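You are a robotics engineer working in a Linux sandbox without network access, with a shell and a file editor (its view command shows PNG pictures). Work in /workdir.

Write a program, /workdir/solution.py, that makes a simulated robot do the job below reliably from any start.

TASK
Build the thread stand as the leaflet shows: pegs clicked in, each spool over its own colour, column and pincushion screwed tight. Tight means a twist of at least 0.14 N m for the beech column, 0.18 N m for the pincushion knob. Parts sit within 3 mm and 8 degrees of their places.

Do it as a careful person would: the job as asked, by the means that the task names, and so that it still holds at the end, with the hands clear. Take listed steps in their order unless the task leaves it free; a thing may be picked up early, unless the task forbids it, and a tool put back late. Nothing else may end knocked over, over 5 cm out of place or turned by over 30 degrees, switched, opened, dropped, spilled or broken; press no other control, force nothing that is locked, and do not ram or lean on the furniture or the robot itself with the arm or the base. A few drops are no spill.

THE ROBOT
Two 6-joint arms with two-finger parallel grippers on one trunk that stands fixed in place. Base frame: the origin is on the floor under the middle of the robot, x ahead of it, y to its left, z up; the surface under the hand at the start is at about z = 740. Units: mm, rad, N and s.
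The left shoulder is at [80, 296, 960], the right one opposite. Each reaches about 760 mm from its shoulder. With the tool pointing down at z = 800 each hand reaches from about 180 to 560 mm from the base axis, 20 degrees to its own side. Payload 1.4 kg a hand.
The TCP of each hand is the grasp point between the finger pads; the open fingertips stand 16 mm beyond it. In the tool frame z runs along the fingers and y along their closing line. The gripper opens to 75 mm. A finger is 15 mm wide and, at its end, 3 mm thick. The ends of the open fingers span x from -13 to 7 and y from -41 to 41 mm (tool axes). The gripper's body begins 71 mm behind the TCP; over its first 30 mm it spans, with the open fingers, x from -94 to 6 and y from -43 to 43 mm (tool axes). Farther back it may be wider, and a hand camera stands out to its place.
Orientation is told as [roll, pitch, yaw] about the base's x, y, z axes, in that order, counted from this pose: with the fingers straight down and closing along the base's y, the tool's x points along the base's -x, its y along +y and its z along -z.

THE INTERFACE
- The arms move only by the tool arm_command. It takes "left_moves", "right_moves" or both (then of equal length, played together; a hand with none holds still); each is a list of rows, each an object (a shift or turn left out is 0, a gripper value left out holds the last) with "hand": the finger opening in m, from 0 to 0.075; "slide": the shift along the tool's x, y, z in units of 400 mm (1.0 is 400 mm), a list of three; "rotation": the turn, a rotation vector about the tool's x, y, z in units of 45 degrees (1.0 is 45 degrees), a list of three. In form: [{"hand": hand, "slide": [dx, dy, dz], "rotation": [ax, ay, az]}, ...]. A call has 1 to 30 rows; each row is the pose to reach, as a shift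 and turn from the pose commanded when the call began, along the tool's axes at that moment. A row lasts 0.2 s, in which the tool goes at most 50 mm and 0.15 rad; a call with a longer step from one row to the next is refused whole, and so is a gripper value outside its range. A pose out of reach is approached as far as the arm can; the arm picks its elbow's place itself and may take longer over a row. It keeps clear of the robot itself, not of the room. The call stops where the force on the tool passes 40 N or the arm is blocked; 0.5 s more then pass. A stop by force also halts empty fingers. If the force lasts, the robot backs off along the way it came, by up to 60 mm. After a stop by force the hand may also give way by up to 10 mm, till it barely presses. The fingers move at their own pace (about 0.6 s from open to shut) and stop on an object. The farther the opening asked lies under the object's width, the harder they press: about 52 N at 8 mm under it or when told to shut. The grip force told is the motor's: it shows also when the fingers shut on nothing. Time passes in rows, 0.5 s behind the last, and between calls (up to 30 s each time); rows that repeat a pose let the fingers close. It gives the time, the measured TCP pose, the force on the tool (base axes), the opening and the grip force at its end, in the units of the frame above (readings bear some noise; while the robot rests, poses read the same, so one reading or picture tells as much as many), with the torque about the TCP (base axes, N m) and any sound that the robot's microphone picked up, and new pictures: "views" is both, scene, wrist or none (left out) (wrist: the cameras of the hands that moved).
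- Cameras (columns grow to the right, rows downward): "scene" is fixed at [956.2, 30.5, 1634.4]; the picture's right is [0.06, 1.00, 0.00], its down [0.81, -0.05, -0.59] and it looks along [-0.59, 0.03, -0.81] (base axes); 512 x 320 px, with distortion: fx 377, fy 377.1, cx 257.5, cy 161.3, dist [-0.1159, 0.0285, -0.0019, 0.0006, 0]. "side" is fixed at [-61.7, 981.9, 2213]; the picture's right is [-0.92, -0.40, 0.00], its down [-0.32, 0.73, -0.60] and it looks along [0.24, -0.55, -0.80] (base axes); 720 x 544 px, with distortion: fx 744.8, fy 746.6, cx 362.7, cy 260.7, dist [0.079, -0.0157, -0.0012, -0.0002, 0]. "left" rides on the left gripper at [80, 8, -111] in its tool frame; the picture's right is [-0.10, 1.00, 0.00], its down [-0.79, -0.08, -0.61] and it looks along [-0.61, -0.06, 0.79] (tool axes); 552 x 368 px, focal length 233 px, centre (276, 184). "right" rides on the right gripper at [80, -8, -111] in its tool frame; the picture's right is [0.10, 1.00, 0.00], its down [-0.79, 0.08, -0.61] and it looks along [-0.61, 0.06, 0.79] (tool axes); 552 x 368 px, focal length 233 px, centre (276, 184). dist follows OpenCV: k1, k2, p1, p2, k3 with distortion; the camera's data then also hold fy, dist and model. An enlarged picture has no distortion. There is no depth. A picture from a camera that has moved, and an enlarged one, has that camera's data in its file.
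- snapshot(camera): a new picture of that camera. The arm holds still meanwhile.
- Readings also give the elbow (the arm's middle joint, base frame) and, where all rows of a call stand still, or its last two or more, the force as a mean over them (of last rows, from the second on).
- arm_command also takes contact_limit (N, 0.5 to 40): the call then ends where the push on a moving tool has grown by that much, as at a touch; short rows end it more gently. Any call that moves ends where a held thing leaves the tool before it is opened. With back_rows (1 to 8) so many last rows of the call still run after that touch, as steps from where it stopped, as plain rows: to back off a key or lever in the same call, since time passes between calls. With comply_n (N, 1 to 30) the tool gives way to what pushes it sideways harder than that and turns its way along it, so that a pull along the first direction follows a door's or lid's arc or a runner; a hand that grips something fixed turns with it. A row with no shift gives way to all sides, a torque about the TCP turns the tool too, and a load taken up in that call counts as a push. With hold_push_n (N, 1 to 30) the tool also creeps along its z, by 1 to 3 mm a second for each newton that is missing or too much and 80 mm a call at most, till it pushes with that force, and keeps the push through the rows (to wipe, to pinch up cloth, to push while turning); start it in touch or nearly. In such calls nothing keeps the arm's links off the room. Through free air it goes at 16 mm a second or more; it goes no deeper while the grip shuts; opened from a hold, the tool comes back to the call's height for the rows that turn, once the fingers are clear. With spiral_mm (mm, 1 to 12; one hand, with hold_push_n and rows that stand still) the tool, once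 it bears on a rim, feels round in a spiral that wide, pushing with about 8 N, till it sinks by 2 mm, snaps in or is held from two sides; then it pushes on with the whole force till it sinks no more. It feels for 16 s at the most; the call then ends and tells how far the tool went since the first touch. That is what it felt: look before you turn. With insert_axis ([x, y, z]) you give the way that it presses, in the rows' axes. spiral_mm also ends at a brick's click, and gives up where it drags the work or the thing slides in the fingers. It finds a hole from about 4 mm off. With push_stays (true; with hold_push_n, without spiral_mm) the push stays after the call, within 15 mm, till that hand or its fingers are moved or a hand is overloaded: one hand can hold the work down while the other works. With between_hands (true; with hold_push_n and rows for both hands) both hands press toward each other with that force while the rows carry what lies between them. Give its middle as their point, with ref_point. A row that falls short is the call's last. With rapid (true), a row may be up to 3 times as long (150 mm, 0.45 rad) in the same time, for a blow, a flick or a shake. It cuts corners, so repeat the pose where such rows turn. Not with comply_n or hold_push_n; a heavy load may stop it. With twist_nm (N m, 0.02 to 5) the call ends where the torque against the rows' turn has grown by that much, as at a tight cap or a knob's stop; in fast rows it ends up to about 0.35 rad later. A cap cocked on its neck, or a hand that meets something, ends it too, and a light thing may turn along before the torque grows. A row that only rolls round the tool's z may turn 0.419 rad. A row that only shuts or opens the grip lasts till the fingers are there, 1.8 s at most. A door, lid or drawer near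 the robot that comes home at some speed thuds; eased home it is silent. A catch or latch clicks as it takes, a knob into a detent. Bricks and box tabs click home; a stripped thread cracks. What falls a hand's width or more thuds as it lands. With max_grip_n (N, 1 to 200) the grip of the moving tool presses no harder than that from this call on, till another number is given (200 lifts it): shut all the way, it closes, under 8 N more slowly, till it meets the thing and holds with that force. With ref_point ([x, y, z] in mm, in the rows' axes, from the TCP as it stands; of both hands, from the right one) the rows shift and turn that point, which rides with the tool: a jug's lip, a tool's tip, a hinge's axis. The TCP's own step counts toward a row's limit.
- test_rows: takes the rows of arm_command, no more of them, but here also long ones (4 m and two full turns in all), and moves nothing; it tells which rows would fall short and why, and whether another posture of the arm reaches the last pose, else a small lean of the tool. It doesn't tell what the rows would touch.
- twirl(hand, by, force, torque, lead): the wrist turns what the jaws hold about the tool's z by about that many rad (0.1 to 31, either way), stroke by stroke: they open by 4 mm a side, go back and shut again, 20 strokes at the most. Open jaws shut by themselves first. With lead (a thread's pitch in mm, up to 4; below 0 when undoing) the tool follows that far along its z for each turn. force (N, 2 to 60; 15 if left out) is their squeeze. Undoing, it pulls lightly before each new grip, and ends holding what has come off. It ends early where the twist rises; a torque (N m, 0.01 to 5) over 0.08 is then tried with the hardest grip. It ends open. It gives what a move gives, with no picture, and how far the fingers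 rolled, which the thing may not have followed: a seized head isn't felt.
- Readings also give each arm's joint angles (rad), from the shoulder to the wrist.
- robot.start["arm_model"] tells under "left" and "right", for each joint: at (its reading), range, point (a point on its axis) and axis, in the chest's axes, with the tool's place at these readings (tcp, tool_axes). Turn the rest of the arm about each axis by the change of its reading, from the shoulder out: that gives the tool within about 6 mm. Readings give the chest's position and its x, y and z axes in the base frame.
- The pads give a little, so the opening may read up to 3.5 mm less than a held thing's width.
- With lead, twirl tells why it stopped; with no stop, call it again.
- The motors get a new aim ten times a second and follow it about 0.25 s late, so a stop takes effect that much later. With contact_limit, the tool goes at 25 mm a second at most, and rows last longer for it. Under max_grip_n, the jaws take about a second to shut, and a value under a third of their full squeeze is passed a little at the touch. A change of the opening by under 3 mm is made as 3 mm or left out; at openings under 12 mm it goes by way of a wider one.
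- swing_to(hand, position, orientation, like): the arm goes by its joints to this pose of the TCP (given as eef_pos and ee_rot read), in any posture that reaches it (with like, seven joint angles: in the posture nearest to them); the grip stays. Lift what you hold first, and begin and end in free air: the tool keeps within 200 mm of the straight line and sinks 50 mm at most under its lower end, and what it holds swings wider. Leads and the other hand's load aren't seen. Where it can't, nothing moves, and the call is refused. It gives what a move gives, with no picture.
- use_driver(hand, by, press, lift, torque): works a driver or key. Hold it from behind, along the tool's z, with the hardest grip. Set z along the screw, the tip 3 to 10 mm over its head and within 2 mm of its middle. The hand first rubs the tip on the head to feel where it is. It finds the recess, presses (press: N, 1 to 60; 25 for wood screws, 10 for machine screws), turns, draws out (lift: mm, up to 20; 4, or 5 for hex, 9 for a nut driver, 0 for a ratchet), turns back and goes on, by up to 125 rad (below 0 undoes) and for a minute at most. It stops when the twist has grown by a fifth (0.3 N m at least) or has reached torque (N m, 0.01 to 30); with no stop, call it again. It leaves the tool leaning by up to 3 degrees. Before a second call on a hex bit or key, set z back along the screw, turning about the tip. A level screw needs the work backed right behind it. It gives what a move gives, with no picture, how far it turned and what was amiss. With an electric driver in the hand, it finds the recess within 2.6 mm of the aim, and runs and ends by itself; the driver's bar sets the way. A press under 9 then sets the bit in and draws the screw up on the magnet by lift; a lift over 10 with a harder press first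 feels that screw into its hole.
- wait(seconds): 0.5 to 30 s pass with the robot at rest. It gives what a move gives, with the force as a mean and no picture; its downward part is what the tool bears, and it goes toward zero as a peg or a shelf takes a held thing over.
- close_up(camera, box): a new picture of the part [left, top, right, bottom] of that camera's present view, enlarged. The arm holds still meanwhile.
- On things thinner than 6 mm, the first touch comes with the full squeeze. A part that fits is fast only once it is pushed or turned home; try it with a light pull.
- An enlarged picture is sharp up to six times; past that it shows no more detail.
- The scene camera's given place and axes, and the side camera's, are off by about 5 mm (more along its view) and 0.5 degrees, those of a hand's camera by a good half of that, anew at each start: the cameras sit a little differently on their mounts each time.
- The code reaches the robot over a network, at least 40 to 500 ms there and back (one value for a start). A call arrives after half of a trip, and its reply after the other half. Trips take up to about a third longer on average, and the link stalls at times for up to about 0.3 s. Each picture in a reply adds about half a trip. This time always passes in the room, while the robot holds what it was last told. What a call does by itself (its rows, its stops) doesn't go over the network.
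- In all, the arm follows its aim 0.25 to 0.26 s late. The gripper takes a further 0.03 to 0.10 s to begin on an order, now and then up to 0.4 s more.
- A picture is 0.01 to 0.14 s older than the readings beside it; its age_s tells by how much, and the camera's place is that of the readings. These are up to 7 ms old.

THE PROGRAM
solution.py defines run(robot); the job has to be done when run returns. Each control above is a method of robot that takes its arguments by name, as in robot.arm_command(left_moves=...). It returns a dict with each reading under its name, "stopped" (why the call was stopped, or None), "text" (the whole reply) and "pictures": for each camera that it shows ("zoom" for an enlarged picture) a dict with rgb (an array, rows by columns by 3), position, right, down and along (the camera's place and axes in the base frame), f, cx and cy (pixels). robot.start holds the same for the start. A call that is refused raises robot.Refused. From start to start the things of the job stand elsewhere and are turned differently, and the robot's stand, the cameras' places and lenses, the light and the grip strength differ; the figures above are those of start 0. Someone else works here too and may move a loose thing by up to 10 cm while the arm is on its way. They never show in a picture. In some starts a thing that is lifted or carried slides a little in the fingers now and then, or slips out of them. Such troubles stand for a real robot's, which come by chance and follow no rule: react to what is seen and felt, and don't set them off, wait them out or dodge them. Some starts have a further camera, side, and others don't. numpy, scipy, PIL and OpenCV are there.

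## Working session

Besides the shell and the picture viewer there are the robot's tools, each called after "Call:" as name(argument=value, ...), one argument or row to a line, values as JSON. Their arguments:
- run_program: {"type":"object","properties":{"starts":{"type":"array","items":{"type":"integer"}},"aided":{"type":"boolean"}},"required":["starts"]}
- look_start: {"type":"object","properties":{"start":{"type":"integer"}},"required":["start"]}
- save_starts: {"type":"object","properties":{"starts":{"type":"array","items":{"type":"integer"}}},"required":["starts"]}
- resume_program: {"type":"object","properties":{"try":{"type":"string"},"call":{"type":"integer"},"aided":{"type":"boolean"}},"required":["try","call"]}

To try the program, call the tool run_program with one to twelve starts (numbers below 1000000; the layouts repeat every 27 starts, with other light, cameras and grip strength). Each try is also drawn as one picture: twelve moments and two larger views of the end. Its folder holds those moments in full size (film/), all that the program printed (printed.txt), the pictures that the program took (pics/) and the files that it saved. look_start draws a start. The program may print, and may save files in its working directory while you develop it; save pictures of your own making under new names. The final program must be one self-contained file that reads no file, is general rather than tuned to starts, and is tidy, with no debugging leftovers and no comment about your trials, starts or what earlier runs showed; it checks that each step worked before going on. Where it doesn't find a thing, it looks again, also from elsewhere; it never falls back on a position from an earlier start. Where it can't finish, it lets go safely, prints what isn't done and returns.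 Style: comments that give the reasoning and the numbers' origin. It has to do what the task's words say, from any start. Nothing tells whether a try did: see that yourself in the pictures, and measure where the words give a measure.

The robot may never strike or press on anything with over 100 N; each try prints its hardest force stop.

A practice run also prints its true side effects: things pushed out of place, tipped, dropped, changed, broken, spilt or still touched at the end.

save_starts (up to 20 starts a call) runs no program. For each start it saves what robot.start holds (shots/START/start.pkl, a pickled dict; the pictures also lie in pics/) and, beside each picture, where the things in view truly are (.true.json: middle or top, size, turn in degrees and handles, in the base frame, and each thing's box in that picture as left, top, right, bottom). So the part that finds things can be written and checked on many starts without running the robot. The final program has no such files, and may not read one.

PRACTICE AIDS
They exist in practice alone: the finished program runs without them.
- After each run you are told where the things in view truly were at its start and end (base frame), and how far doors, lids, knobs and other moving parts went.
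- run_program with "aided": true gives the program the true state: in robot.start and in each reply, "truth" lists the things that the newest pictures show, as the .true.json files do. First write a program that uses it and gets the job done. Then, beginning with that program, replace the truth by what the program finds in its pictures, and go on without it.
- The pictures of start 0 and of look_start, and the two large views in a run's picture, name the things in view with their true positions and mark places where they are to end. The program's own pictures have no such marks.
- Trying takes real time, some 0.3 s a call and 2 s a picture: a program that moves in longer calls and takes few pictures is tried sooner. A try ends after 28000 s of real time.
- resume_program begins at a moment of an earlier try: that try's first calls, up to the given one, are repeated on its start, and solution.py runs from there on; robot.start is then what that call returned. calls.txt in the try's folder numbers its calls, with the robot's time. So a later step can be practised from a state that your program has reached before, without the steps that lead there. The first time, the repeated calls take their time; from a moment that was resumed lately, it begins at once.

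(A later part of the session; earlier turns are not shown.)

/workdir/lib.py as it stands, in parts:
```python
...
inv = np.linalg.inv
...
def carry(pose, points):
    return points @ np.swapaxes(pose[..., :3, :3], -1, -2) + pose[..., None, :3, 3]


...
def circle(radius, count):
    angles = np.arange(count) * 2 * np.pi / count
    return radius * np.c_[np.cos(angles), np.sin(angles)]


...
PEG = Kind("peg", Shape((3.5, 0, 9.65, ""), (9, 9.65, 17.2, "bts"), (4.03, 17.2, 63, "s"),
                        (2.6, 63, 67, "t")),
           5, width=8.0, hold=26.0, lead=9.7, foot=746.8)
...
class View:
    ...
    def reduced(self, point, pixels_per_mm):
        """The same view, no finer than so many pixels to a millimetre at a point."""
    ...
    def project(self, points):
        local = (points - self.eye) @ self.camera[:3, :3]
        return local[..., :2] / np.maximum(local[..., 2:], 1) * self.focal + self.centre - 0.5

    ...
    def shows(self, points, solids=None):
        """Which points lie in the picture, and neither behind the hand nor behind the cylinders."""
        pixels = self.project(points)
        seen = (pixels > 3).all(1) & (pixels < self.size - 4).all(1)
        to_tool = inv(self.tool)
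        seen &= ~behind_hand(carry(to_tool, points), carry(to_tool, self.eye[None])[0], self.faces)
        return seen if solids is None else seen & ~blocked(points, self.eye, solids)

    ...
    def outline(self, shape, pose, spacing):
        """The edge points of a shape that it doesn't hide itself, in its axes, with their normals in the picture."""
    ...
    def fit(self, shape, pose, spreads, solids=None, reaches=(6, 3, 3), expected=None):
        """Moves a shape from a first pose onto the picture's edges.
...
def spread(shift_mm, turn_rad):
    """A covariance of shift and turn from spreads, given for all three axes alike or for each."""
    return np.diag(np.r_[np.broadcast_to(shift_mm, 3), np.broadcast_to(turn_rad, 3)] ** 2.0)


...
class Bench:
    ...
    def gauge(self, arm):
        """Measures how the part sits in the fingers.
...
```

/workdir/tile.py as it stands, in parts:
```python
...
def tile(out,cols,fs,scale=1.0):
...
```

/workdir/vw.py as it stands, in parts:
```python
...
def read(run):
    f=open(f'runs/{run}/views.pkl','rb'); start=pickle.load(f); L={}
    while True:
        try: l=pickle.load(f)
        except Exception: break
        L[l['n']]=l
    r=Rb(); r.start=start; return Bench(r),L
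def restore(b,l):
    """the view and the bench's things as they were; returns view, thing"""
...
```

```bash
cd /workdir && cat > g3.py <<'E'
from vw import *
ims=[]
def crop(v,P,z,S=6,h=38,extra=None):
    u=v.project(carry(P,np.array([[0,0,z]])))[0].round().astype(int)
    im=cv2.resize(np.clip(255*(v.rgb[...,::-1]/255.)**0.5,0,255).astype(np.uint8),None,fx=S,fy=S,interpolation=cv2.INTER_CUBIC)
    pts,_=v.outline(PEG.shape,P,1.2); pts=carry(P,pts)
    for w in v.project(pts[v.shows(pts)]): cv2.circle(im,tuple(np.round((w+.5)*S-.5).astype(int)),1,(0,255,0),-1)
    im=cv2.copyMakeBorder(im,600,600,600,600,0); return im[600+(u[1]-h)*S:600+(u[1]+h)*S,600+(u[0]-h)*S:600+(u[0]+h)*S]
for run,k in (('019_start0',52),('019_start12',345),('019_start20',125)):
    b,L=read(run); v,t=restore(b,L[k]); ims.append(crop(v,L[k]['pose'],66,S=5,h=33))
    v,t=restore(b,L[k+1]); ims.append(crop(v,L[k+1]['before'],66,S=5,h=33))
for run,k in (('019_start0',52),('019_start12',345),('019_start20',125)):
    b,L=read(run); v,t=restore(b,L[k]); ims.append(crop(v,L[k]['pose'],12,S=3,h=55))
    v,t=restore(b,L[k+1]); ims.append(crop(v,L[k+1]['before'],12,S=3,h=55))
tile('v/m.png',6,ims,0.85)
E
python3 g3.py
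```

```text
(no output)
```

View /workdir/v/m.png

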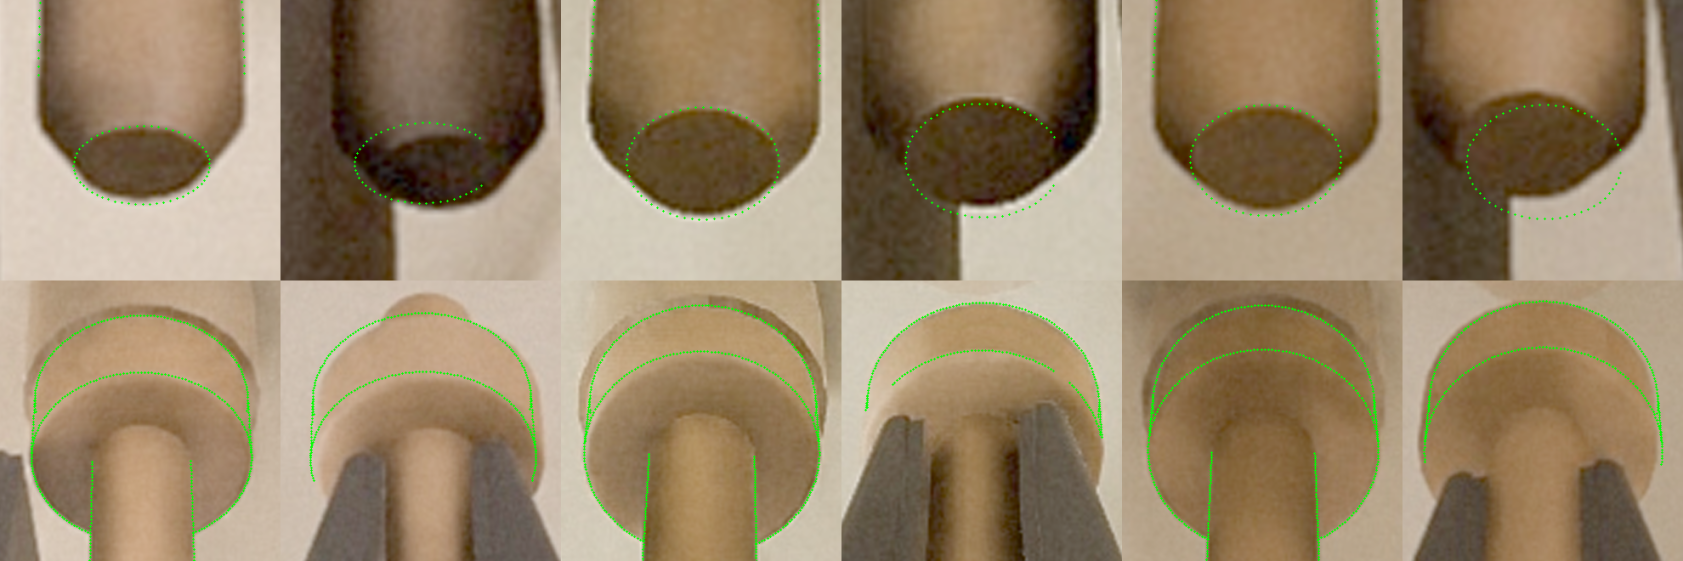

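```bash
cd /workdir && cat > g4.py <<'E'
from vw import *
ims=[]
for run,first,ks in (('019_start12',346,(346,347,349,352)),('019_start20',126,(126,))):
    b,L=read(run); v,t=restore(b,L[first]); a=v.arm; own=inv(v.tool)@L[first]['before']
    for k in ks:
        if L[k]['tag']!='held': print(k,L[k]['tag']); continue
        v,t=restore(b,L[k]); t.host=a; a.held=t; t.own=own; b.look=lambda *x:v; b.gauge(a); own=t.own; P=t.pose
        s=v.reduced(P[:3,3],4.5).fit(PEG.shape,P,spread(.01,1e-4),None,(3,)); print(k,L[k]['tag'],s.support,s.coverage)
        im=cv2.resize(np.clip(255*(v.rgb[...,::-1]/255.)**0.5,0,255).astype(np.uint8),None,fx=2.2,fy=2.2,interpolation=cv2.INTER_CUBIC)
        pts,_=v.outline(PEG.shape,P,2); pts=carry(P,pts)
        for w in v.project(pts[v.shows(pts)]): cv2.circle(im,tuple(np.round((w+.5)*2.2-.5).astype(int)),1,(0,255,0),-1)
        ims.append(im[40:,450:760])
tile('v/m.png',5,ims)
E
python3 g4.py
```

```text
346 held 0.6084929270310904 0.41509433962264153
347 held 0.5155136673680526 0.4840764331210191
349 held 0.5559562955830344 0.4601226993865031
352 held 0.4284146927555835 0.5069444444444444
126 held 0.5459431143925881 0.4807692307692308
```

View /workdir/v/m.png

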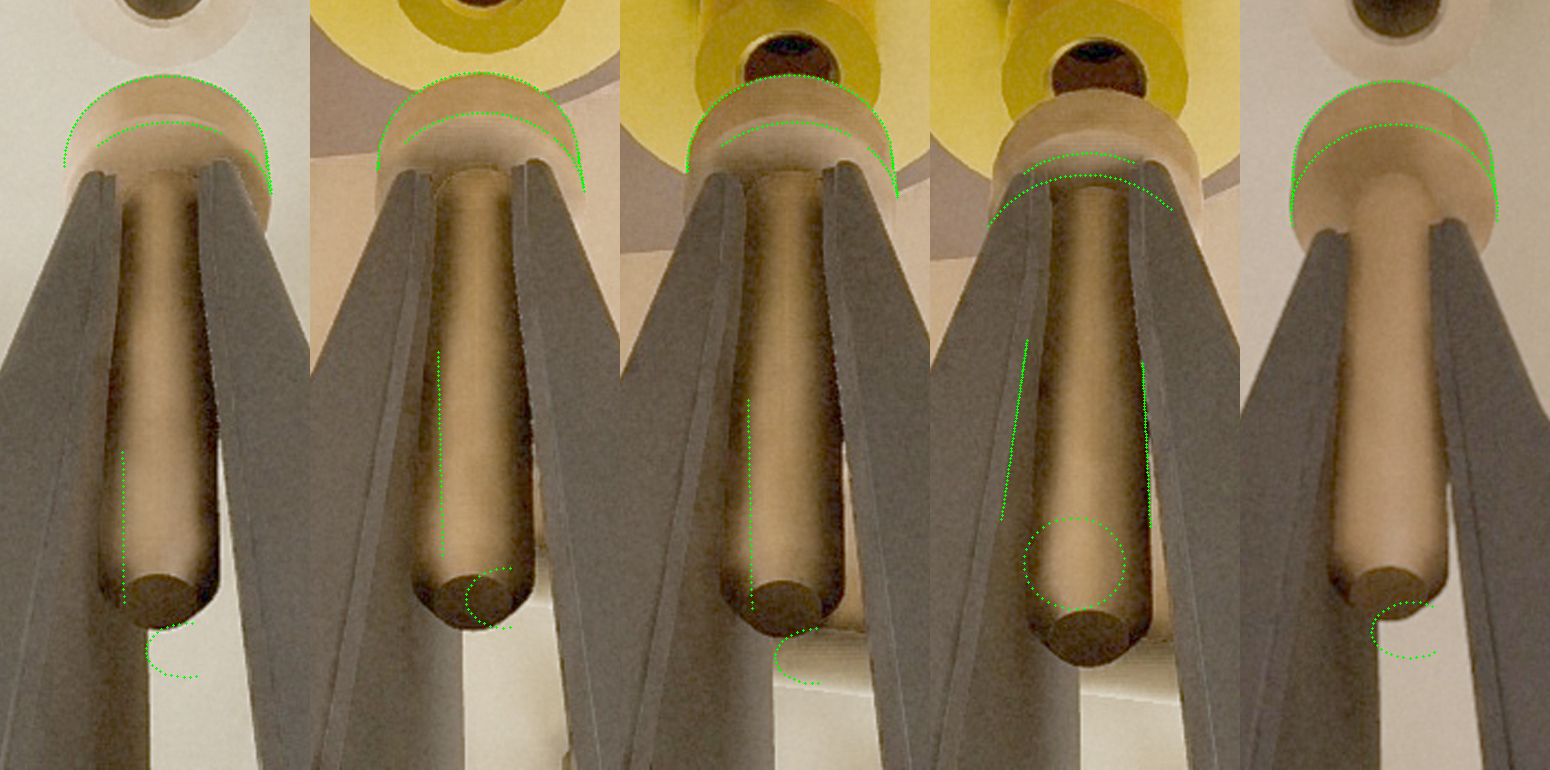

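```bash
cd /workdir && wc -l src/*.py && cat src/p1*.py src/p2*.py
```

```text
    49 src/dev.py
    27 src/e1.py
    26 src/e2.py
    24 src/e3.py
    35 src/e4.py
    31 src/e5.py
    28 src/e6.py
    66 src/exp_lib.py
   166 src/p1_geometry.py
   294 src/p2_arm.py
   283 src/p3_parts.py
   224 src/p4_vision.py
   262 src/p5_bench.py
   156 src/p6_find.py
   173 src/p7_plan.py
   291 src/p8_skills.py
   159 src/p9_job.py
    83 src/vis0.py
    79 src/x_col.py
    41 src/x_lib.py
    44 src/x_peg.py
    43 src/x_photo.py
    28 src/x_survey.py
     8 src/x_tmp.py
  2620 total
"""Builds the thread stand in the leaflet's order: column, pegs, spools, shelf, bobbins, pincushion.

The arms are soft and their readings lie centimetres off, so everything rests on the hand cameras.
Models of the parts are fitted to the edges in the pictures. Each such sighting both places the part
and corrects a model of the arm's errors. A part is always measured in the fingers and its seat in
the same view before it goes on, and is looked at again afterwards.

Units are mm, rad, N and N m. A pose is a 4 x 4 matrix; most functions also take stacks of them.
"""
from functools import lru_cache

import cv2
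import numpy as np
from scipy.optimize import linear_sum_assignment
from scipy.spatial import ConvexHull
from scipy.spatial.transform import Rotation

X, Y, Z = np.eye(3)
inv = np.linalg.inv
norm = np.linalg.norm


class Setback(Exception):
    """A step did not work out; the caller may look again and try anew."""


# ---------------------------------------------------------------------------------------- poses

def shift(vector):
    vector = np.asarray(vector, float)
    pose = np.tile(np.eye(4), vector.shape[:-1] + (1, 1))
    pose[..., :3, 3] = vector
    return pose


def turn(vector):
    """The pose that turns by a rotation vector."""
    vector = np.asarray(vector, float)
    pose = shift(0 * vector)
    matrices = Rotation.from_rotvec(vector.reshape(-1, 3)).as_matrix()
    pose[..., :3, :3] = matrices.reshape(vector.shape + (3,))
    return pose


def about(axis, angle):
    return turn(np.multiply.outer(angle, axis))


def carry(pose, points):
    return points @ np.swapaxes(pose[..., :3, :3], -1, -2) + pose[..., None, :3, 3]


def difference(pose, origin):
    """The shift and the rotation vector, in the outer axes, that lead from origin to pose."""
    matrices = pose[..., :3, :3] @ np.swapaxes(origin[..., :3, :3], -1, -2)
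    vectors = Rotation.from_matrix(matrices.reshape(-1, 3, 3)).as_rotvec()
    return np.concatenate([(pose - origin)[..., :3, 3], vectors.reshape(matrices.shape[:-1])], -1)


def displaced(pose, step):
    """The inverse of difference."""
    moved = turn(step[..., 3:]) @ pose
    moved[..., :3, 3] = pose[..., :3, 3] + step[..., :3]
    return moved


def tilt_of(pose):
    return np.arccos(np.clip(pose[..., 2, 2], -1, 1))


def yaw_of(pose):
    return np.arctan2(pose[..., 1, 0] - pose[..., 0, 1], pose[..., 0, 0] + pose[..., 1, 1])


def unspun(pose):
    """The pose with the same axis whose y is level, as for a round thing that has toppled along its x."""
    return shift(pose[:3, 3]) @ about(Z, np.arctan2(pose[1, 2], pose[0, 2])) @ about(Y, tilt_of(pose))


def grid(*axes):
    """All combinations of the values on the axes, one to a row."""
    return np.stack(np.meshgrid(*axes, indexing="ij"), -1).reshape(-1, len(axes)).astype(float)


def span(half, step):
    return step * np.arange(-round(half / step), round(half / step) + 1)


def circle(radius, count):
    angles = np.arange(count) * 2 * np.pi / count
    return radius * np.c_[np.cos(angles), np.sin(angles)]


# ---------------------------------------------------------------------------------------- the arm's chain
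# The lengths and limits are those of robot.start["arm_model"], put in closed form so that thousands
# of hand poses can be weighed at once. The joints are heading, shoulder, elbow, wrist pitch, wrist
# yaw and roll; the first four move the wrist in one upright plane.

HEADING, SHOULDER, ELBOW, PITCH, YAW, ROLL = range(6)
MOUNT = np.array([60.0, 300.0, 0.0])             # the left heading axis, from the chest
SHOULDER_OUT, UPPER_ARM, FOREARM, WRIST = 20.0, 264.0, 252.24, 74.0
STRAIGHT = 0.2403                                # the elbow's reading when it is stretched
FLANGE_TO_TCP = shift([44.0, 0.0, 166.33])
DOWN = np.diag([-1.0, 1.0, -1.0, 1.0])           # the tool at roll, pitch and yaw 0
# The joints' ranges. The heading is kept to the front and the elbow to its bent side.
LOWEST = np.array([-1.8, -1.52, STRAIGHT + 0.05, -1.52, -1.52, -2.04])
HIGHEST = np.array([1.8, 2.04, 3.03, 1.52, 1.52, 2.04])
# A pose keeps this far inside them, as the commands have to lead the joints. The elbow keeps further
# from stretched, where it could no longer move the hand outward.
RESERVE = np.array([0.08, 0.08, 0.2, 0.08, 0.08, 0.08])


def unfold(q):
    """Joint angles -> heading, the wrist's reach and height, the hand's pitch, wrist yaw, roll."""
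    heading, shoulder, elbow, pitch, yaw, roll = np.moveaxis(q, -1, 0)
    forearm = shoulder + elbow - STRAIGHT
    reach = UPPER_ARM * np.sin(shoulder) + FOREARM * np.sin(forearm)
    height = UPPER_ARM * np.cos(shoulder) + FOREARM * np.cos(forearm)
    return np.stack([heading, reach, height, shoulder + elbow + pitch - np.pi, yaw, roll], -1)


def fold(unfolded, least_bend=0.0):
    """The inverse of unfold. A wrist that is too far out keeps its height and is drawn in."""
    heading, reach, height, hand, yaw, roll = np.moveaxis(unfolded, -1, 0)
    squares, product = UPPER_ARM ** 2 + FOREARM ** 2, 2 * UPPER_ARM * FOREARM
    reach = np.minimum(reach, np.sqrt(np.maximum(squares + product * np.cos(least_bend) - height ** 2, 0)))
    bend = np.arccos(np.clip((reach ** 2 + height ** 2 - squares) / product, -1, 1))
    shoulder = np.arctan2(reach, height) - np.arctan2(FOREARM * np.sin(bend), UPPER_ARM + FOREARM * np.cos(bend))
    elbow = bend + STRAIGHT
    return np.stack([heading, shoulder, elbow, hand + np.pi - shoulder - elbow, yaw, roll], -1)


def chain(q):
    """The tool's pose, from the arm's mount, if the arm were as its drawing says."""
    heading, reach, height, hand, yaw, roll = np.moveaxis(unfold(q), -1, 0)
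    wrist = shift(np.stack([SHOULDER_OUT + reach, 0 * reach, height], -1))
    return (about(Z, heading) @ wrist @ about(Y, hand) @ shift(-WRIST * Z)
            @ about(X, yaw) @ about(Z, roll) @ DOWN @ FLANGE_TO_TCP)


def unchain(pose):
    """The inverse of chain. A pose out of reach gives a stretched elbow."""
    flange = pose @ inv(FLANGE_TO_TCP) @ DOWN
    heading = np.arctan2(flange[..., 1, 3], flange[..., 0, 3])
    flange = about(Z, -heading) @ flange
    hand = np.arctan2(flange[..., 0, 2], flange[..., 2, 2])
    return fold(np.stack([heading,
                          flange[..., 0, 3] - SHOULDER_OUT + WRIST * np.sin(hand),
                          flange[..., 2, 3] + WRIST * np.cos(hand),
                          hand,
                          np.arcsin(np.clip(-flange[..., 1, 2], -1, 1)),
                          np.arctan2(flange[..., 1, 0], flange[..., 1, 1])], -1))


def jacobian(q):
    return difference(chain(q + 1e-5 * np.eye(6)), chain(q)).T / 1e-5


def leeway(q):
    """How far the joint nearest to a limit is from it; below 0 the pose can't be held."""
    return (np.minimum(q - LOWEST, HIGHEST - q) - RESERVE).min(-1)


def hand_turn(yaw, lean):
    """The hand pointing down, its fingers leaning away from its camera, turned by yaw."""
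    return about(Z, yaw) @ about(Y, -np.asarray(lean)) @ DOWN


# ---------------------------------------------------------------------------------------- calibration

class Calibration:
    """A Kalman filter over the errors of both arms and the places of the things that stand upright.

    A thing stays put and level while a camera moves round it; that is all the filter goes by.
    """

    OFFSET, SAG = slice(0, 6), slice(6, 9)
    MOUNT_SHIFT, MOUNT_TURN, CAMERA_SHIFT, CAMERA_TURN = (slice(i, i + 3) for i in (9, 12, 15, 18))
    # The spreads cover the errors that the robot's description owns up to: 2 to 6 degrees at the
    # hand, and about 3 mm and 0.3 degrees at its camera's mount.
    SPREAD = np.repeat([0.05, 0.015, 10.0, 0.025, 3.0, 0.005], [6, 3, 3, 3, 3, 3])
    # What the model leaves unexplained in one sighting (mm and rad).
    UNEXPLAINED = np.diag(np.repeat([1.0, 0.003], 3) ** 2)
    # Nothing shows where the whole scene stands, or how it is turned. So the left arm's mount sets that.
    DATUM = [HEADING, 9, 10, 14]

    def __init__(self):
        self.state = np.zeros(0)
        self.covariance = np.zeros((0, 0))

    def enrol(self, values, spreads):
        """Adds unknowns and returns their indices."""
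        slots = len(self.state) + np.arange(len(values))
        self.state = np.r_[self.state, values]
        self.covariance = np.pad(self.covariance, (0, len(values)))
        self.loosen(slots, spreads)
        return slots

    def loosen(self, slots, spreads):
        self.covariance[slots, slots] += np.square(spreads)

    def update(self, slots, misfit, noise, gate=30.0):
        """Makes misfit(state[slots]) small. Returns False, and changes nothing, if it is past belief."""
        state = self.state
        for _ in range(3):
            values = misfit(state[slots] + np.vstack([0 * slots, 1e-5 * np.eye(len(slots))]))
            slope = (values[1:] - values[0]).T / 1e-5
            surprise = slope @ (state - self.state)[slots] - values[0]
            cross = self.covariance[:, slots] @ slope.T
            weight = inv(slope @ cross[slots] + noise)
            state = self.state + cross @ weight @ surprise
        if surprise @ weight @ surprise > gate:
            return False
        self.state = state
        self.covariance -= cross @ weight @ cross.T
        self.covariance = (self.covariance + self.covariance.T) / 2
        return True


# ---------------------------------------------------------------------------------------- the arms

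class Arm:
    """One arm, steered joint by joint.

    Friction makes each joint trail its command by a nearly constant angle, a centimetre or more at the
    hand. So a command leads the wanted angle by that lag, which is learnt from move to move.
    """

    LAG = np.array([0.013, 0.033, 0.027, 0.026, 0.022, 0.020])   # read off free moves
    STIFFNESS = np.array([70.0, 76.0, 76.0, 9.0, 9.0, 4.8])      # N m / rad, from pressing on the table
    # The readings are the motors'. Against the hand camera's picture, a motor runs ahead of its link by
    # a share of its own lag, and by its gear's play.
    WIND_UP = np.array([0.13, 0.055, 0.055, 0.10, 0.11, 0.11])
    PLAY = np.array([0.0022, 0.0, 0.0, 0.0007, 0.0013, 0.0013])
    KICK_YIELD = 0.45                                            # a joint moves by this share of a kick's excess
    WIDEST = 75.0

    def __init__(self, robot, side, calibration):
        self.robot, self.side, self.calibration = robot, side, calibration
        self.sign = 1.0 if side == "left" else -1.0
        self.mount = shift(np.round(robot.start["chest position"]) + MOUNT * [1, self.sign, 1])
        spreads = Calibration.SPREAD.copy()
        spreads[Calibration.DATUM] *= 0.0 if side == "left" else 1.4
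        self.slots = calibration.enrol(0 * spreads, spreads)
        self.lags = np.array([self.LAG, self.LAG])               # going up and going down
        self.kicks = 0.006 + self.lags                           # the least kicks that move the joints
        self.command = None                                      # in joint angles; None while it isn't known
        self.read(robot.start)
        self.held = None                                         # the thing that it carries
        self.gripping = False                                    # whether the fingers are told to shut
        self.cast = np.zeros(2)                                  # the camera's colour cast
        self.heard = ""
        picture = robot.start["pictures"][side]
        camera = shift(picture["position"])
        axes = np.transpose([picture[name] for name in ("right", "down", "along")])
        camera[:3, :3] = Rotation.from_matrix(axes).as_matrix()
        self.lens = inv(self.mount @ chain(self.reading)) @ camera
        self.focal, self.centre = picture["f"], np.array([picture["cx"], picture["cy"]])
        self.size = np.array(np.shape(picture["rgb"])[1::-1])

    def read(self, reply):
        """Takes the joint angles from a reply. They come in steps of 0.1 degree; the position refines them."""
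        raw = reply[self.side + "_joint angles"]
        q = np.array([-self.sign * raw[0], raw[1], raw[3], raw[4],
                      self.sign * (raw[5] - np.pi / 2), self.sign * raw[6]])
        told = shift(reply[self.side + "_eef_pos"])
        told[:3, :3] = Rotation.from_euler("xyz", reply[self.side + "_ee_rot"]).as_matrix()
        weights = 1 / np.repeat([0.1, 0.0006], 3)
        slope = jacobian(q) * weights[:, None]
        error = difference(told @ DOWN, self.mount @ chain(q)) * weights
        self.reading = q + np.linalg.solve(slope.T @ slope + np.eye(6) / 0.0006 ** 2, slope.T @ error)
        load = 0 if self.command is None else self.command - self.reading
        self.q = self.reading - self.WIND_UP * load - self.PLAY * np.tanh(load / 0.003)
        self.opening = reply[self.side + "_width"]
        self.force = np.array(reply[self.side + "_force"])
        self.moment = np.array(reply[self.side + "_moment"])

    # ---- where the hand truly is

    @staticmethod
    def true_angles(errors, q):
        """The links' angles with the motors' offsets and the sag under the arm's weight."""
        unfolded = unfold(q)
        hand = -130 * np.sin(unfolded[..., 3])          # the hand's weight acts about 130 mm below the wrist
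        whole = unfolded[..., 1] + hand
        levers = np.stack([whole, whole - UPPER_ARM * np.sin(q[..., SHOULDER]), hand], -1) / 400
        angles = q + errors[..., Calibration.OFFSET]
        angles[..., SHOULDER:YAW] += errors[..., Calibration.SAG] * levers
        return angles

    def true_mount(self, errors):
        return self.mount @ shift(errors[..., Calibration.MOUNT_SHIFT]) @ turn(errors[..., Calibration.MOUNT_TURN])

    def true_lens(self, errors):
        return shift(errors[..., Calibration.CAMERA_SHIFT]) @ self.lens @ turn(errors[..., Calibration.CAMERA_TURN])

    def true_tool(self, errors, q):
        return self.true_mount(errors) @ chain(self.true_angles(errors, q))

    @property
    def errors(self):
        return self.calibration.state[self.slots]

    def tool(self, q=None):
        return self.true_tool(self.errors, self.q if q is None else q)

    pose = property(tool)

    def locate(self, point, q=None):
        """Where a point of the tool is in the room."""
        return carry(self.tool(q), point[None])[..., 0, :]

    def joints(self, pose):
        """The angles at which the tool truly has this pose."""
        q = wanted = unchain(inv(self.true_mount(self.errors)) @ pose)
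        for _ in range(3):
            q = q + wanted - self.true_angles(self.errors, q)
        return q

    def margin(self, pose):
        """The leeway at this pose; out of reach stays out of reach, whatever the elbow's offset."""
        bend = unchain(inv(self.true_mount(self.errors)) @ pose)[..., ELBOW] - (LOWEST + RESERVE)[ELBOW]
        return np.minimum(leeway(self.joints(pose)), bend)

    # ---- commands

    def resume(self):
        """Makes the command known again, at the start or after a stop, without moving the hand."""
        pose = self.mount @ chain(self.reading)
        angles = Rotation.from_matrix((pose @ DOWN)[:3, :3]).as_euler("xyz")
        reply = self.robot.swing_to(hand=self.side, position=pose[:3, 3].tolist(), orientation=angles.tolist())
        self.command = self.reading
        self.read(reply)

    def play(self, commands, opening=None, **limits):
        """Sends joint commands, a row each, split where a row would pass 50 mm or 0.15 rad."""
        if self.command is None:
            self.resume()
        rows = [self.command]
        for command in np.clip(commands, LOWEST, HIGHEST):
            step = difference(chain(command), chain(rows[-1]))
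            count = int(max(norm(step[:3]) / 47, norm(step[3:]) / 0.142)) + 1
            rows.extend(np.linspace(rows[-1], command, count + 1)[1:])
        for first in range(1, len(rows), 30):
            batch = np.array(rows[first:first + 30])
            steps = difference(inv(chain(self.command)) @ chain(batch), np.eye(4))
            moves = [{"slide": (step[:3] / 400).tolist(), "rotation": (step[3:] / (np.pi / 4)).tolist()}
                     for step in steps]
            if opening is not None:
                moves[0]["hand"], self.gripping = min(opening, self.WIDEST) / 1000, opening == 0
            reply = self.robot.arm_command(**{self.side + "_moves": moves}, **limits)
            trouble = reply["stopped"] or ("out of reach" in reply["text"] and "out of reach")
            self.command = None if trouble else batch[-1]
            self.read(reply)
            self.heard += reply["text"]
            if trouble:
                raise Setback(f"the {self.side} arm was stopped: {trouble}")

    def lead(self, path):
        """The commands that make the joints follow a path, and the way each joint's last run went."""
        steps = np.diff(np.vstack([self.q, path]), axis=0)
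        sense = np.sign(steps) * (abs(steps).sum(0) > 0.004)      # smaller steps can't be made this way
        for row in range(1, len(sense)):
            sense[row] = np.where(abs(steps[row]) > 1e-5, sense[row], sense[row - 1])
        lags = np.where(sense > 0, self.lags[0], self.lags[1]) * sense
        last_run = (np.cumprod(sense[::-1] == sense[-1], axis=0) * steps[::-1]).sum(0)
        return np.vstack([self.q + 0.7 * lags[0], path + lags]), last_run

    def glide(self, path, opening=None, free=True):
        """Follows joint angles, a row each, and ends without load. A move through free air tells the lags."""
        commands, last_run = self.lead(path)
        self.play([*commands, commands[-1], commands[-1], path[-1]], opening)
        if free:
            short = np.clip((path[-1] - self.q) * np.sign(last_run), -0.01, 0.01)
            self.lags += 0.5 * short * np.array([last_run > 0.015, last_run < -0.015])
            self.lags = np.clip(self.lags, 0.3 * self.LAG, 2 * self.LAG)

    def bear_along(self, path, force, point):
        """Follows joint angles while a point of the tool presses down, and stays under that load."""
        commands, _ = self.lead(path)
        commands += [self.bearing(force, point, q) for q in (self.q, *path)]
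        self.play([*commands, commands[-1]])

    def relax(self, opening=None):
        """Takes all load off the joints; then, if an opening is given, moves the fingers."""
        if self.command is None or (abs(self.command - self.q) > 0.5 * self.LAG).any():
            self.play([self.q] * 2)
        if opening is not None:
            self.play([self.q] * 4, opening)

    def line(self, pose, speed=12.0, **options):
        """Takes the tool straight to a pose, by speed mm a row at most."""
        start = self.tool()
        step = difference(pose, start)
        count = int(1.5 * max(norm(step[:3]), 320 * norm(step[3:])) / speed) + 2
        poses = displaced(start, np.outer(ease(count), step))
        self.glide(fold(unfold(self.joints(poses)), least_bend=0.12), **options)

    # The last millimetres. A joint that is led slowly sticks and then jumps by 2 to 6 mm at the hand, but a
    # short kick moves it by less. Heading and elbow rest meanwhile: the wrist does the aiming, which tilts
    # the hand by a degree at most, and the shoulder alone swings the hand down on a known arc.

    def poised(self, pose, height):
        """The tool's pose from which the shoulder alone lowers it by height to this pose."""
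        q = self.joints(pose)
        q[SHOULDER] += height / jacobian(q)[2, SHOULDER]
        return self.tool(q)

    def solve(self, point, target):
        """The angles that take a point of the tool to a target by shoulder and wrist alone."""
        q, free = self.q.copy(), [SHOULDER, PITCH, YAW]
        for _ in range(4):
            slope = (self.locate(point, q + 1e-5 * np.eye(6)[free]) - self.locate(point, q)).T / 1e-5
            q[free] += np.linalg.solve(slope, target - self.locate(point, q))
        return q

    def kick(self, step):
        """Moves joints by a few milliradians, with a command that lasts for one row only."""
        start, sense = self.q, np.sign(step)
        ways = np.array([sense > 0, sense < 0])
        kick = (self.kicks * ways).sum(0) + np.minimum(abs(step), 0.02) / self.KICK_YIELD
        self.play([start + sense * kick, start + step, start + step])
        short = np.clip(abs(step) - sense * (self.q - start), -0.004, 0.004)
        self.kicks = np.clip(self.kicks + ways * 0.4 * short / self.KICK_YIELD, 0.5 * self.LAG, 2.2 * self.LAG)

    def aim(self, point, target, within, height=0.0, leeway=1.0):
        """Brings a point of the tool onto the shoulder's arc through a target, height (give or take leeway) above it."""
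        for _ in range(8):
            step = self.solve(point, target) - self.q
            rise = -jacobian(self.q)[2, SHOULDER]
            step[SHOULDER] -= height / rise
            # The fingertips are 260 mm from the wrist.
            step *= abs(step) * (0, rise / leeway, 0, 260 / within, 260 / within, 0) > 1
            if not step.any():
                break
            self.kick(step)

    def bearing(self, force, point, q):
        """The commands' share that makes a point of the tool press down with a force."""
        slope = (self.locate(point, q + 1e-5 * np.eye(6)) - self.locate(point, q))[:, 2] / 1e-5
        return -force * slope / 1000 / self.STIFFNESS

    def lower(self, height):
        """Swings the hand down by the shoulder alone. What stops it short bears 0.4 N for each millimetre."""
        step = -height / jacobian(self.q)[2, SHOULDER]
        self.play(self.q + np.outer(self.lags[0, SHOULDER] + step * np.minimum(np.arange(7) / 4, 1), np.eye(6)[SHOULDER]))

    def press(self, force, point, wiggle=0.0):
        """Presses a point of the tool down on what it touches, while the wrist urges it round with wiggle N."""
        command = self.q + self.bearing(force, point, self.q) + self.lags[0] * np.eye(6)[SHOULDER]
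        rows = list(np.linspace(self.command, command, 4)[1:])
        if wiggle:
            size = self.LAG + 0.26 * wiggle / self.STIFFNESS
            rows.extend(command + size * (circle(1.0, 6) @ np.eye(6)[[PITCH, YAW]])[[*range(6), *range(5, -1, -1)]])
        self.play([*rows, command, command])


def ease(count):
    """Shares of a way for count rows, with a gentle start and end."""
    return (1 - np.cos(np.linspace(0, np.pi, count + 1)[1:])) / 2
```

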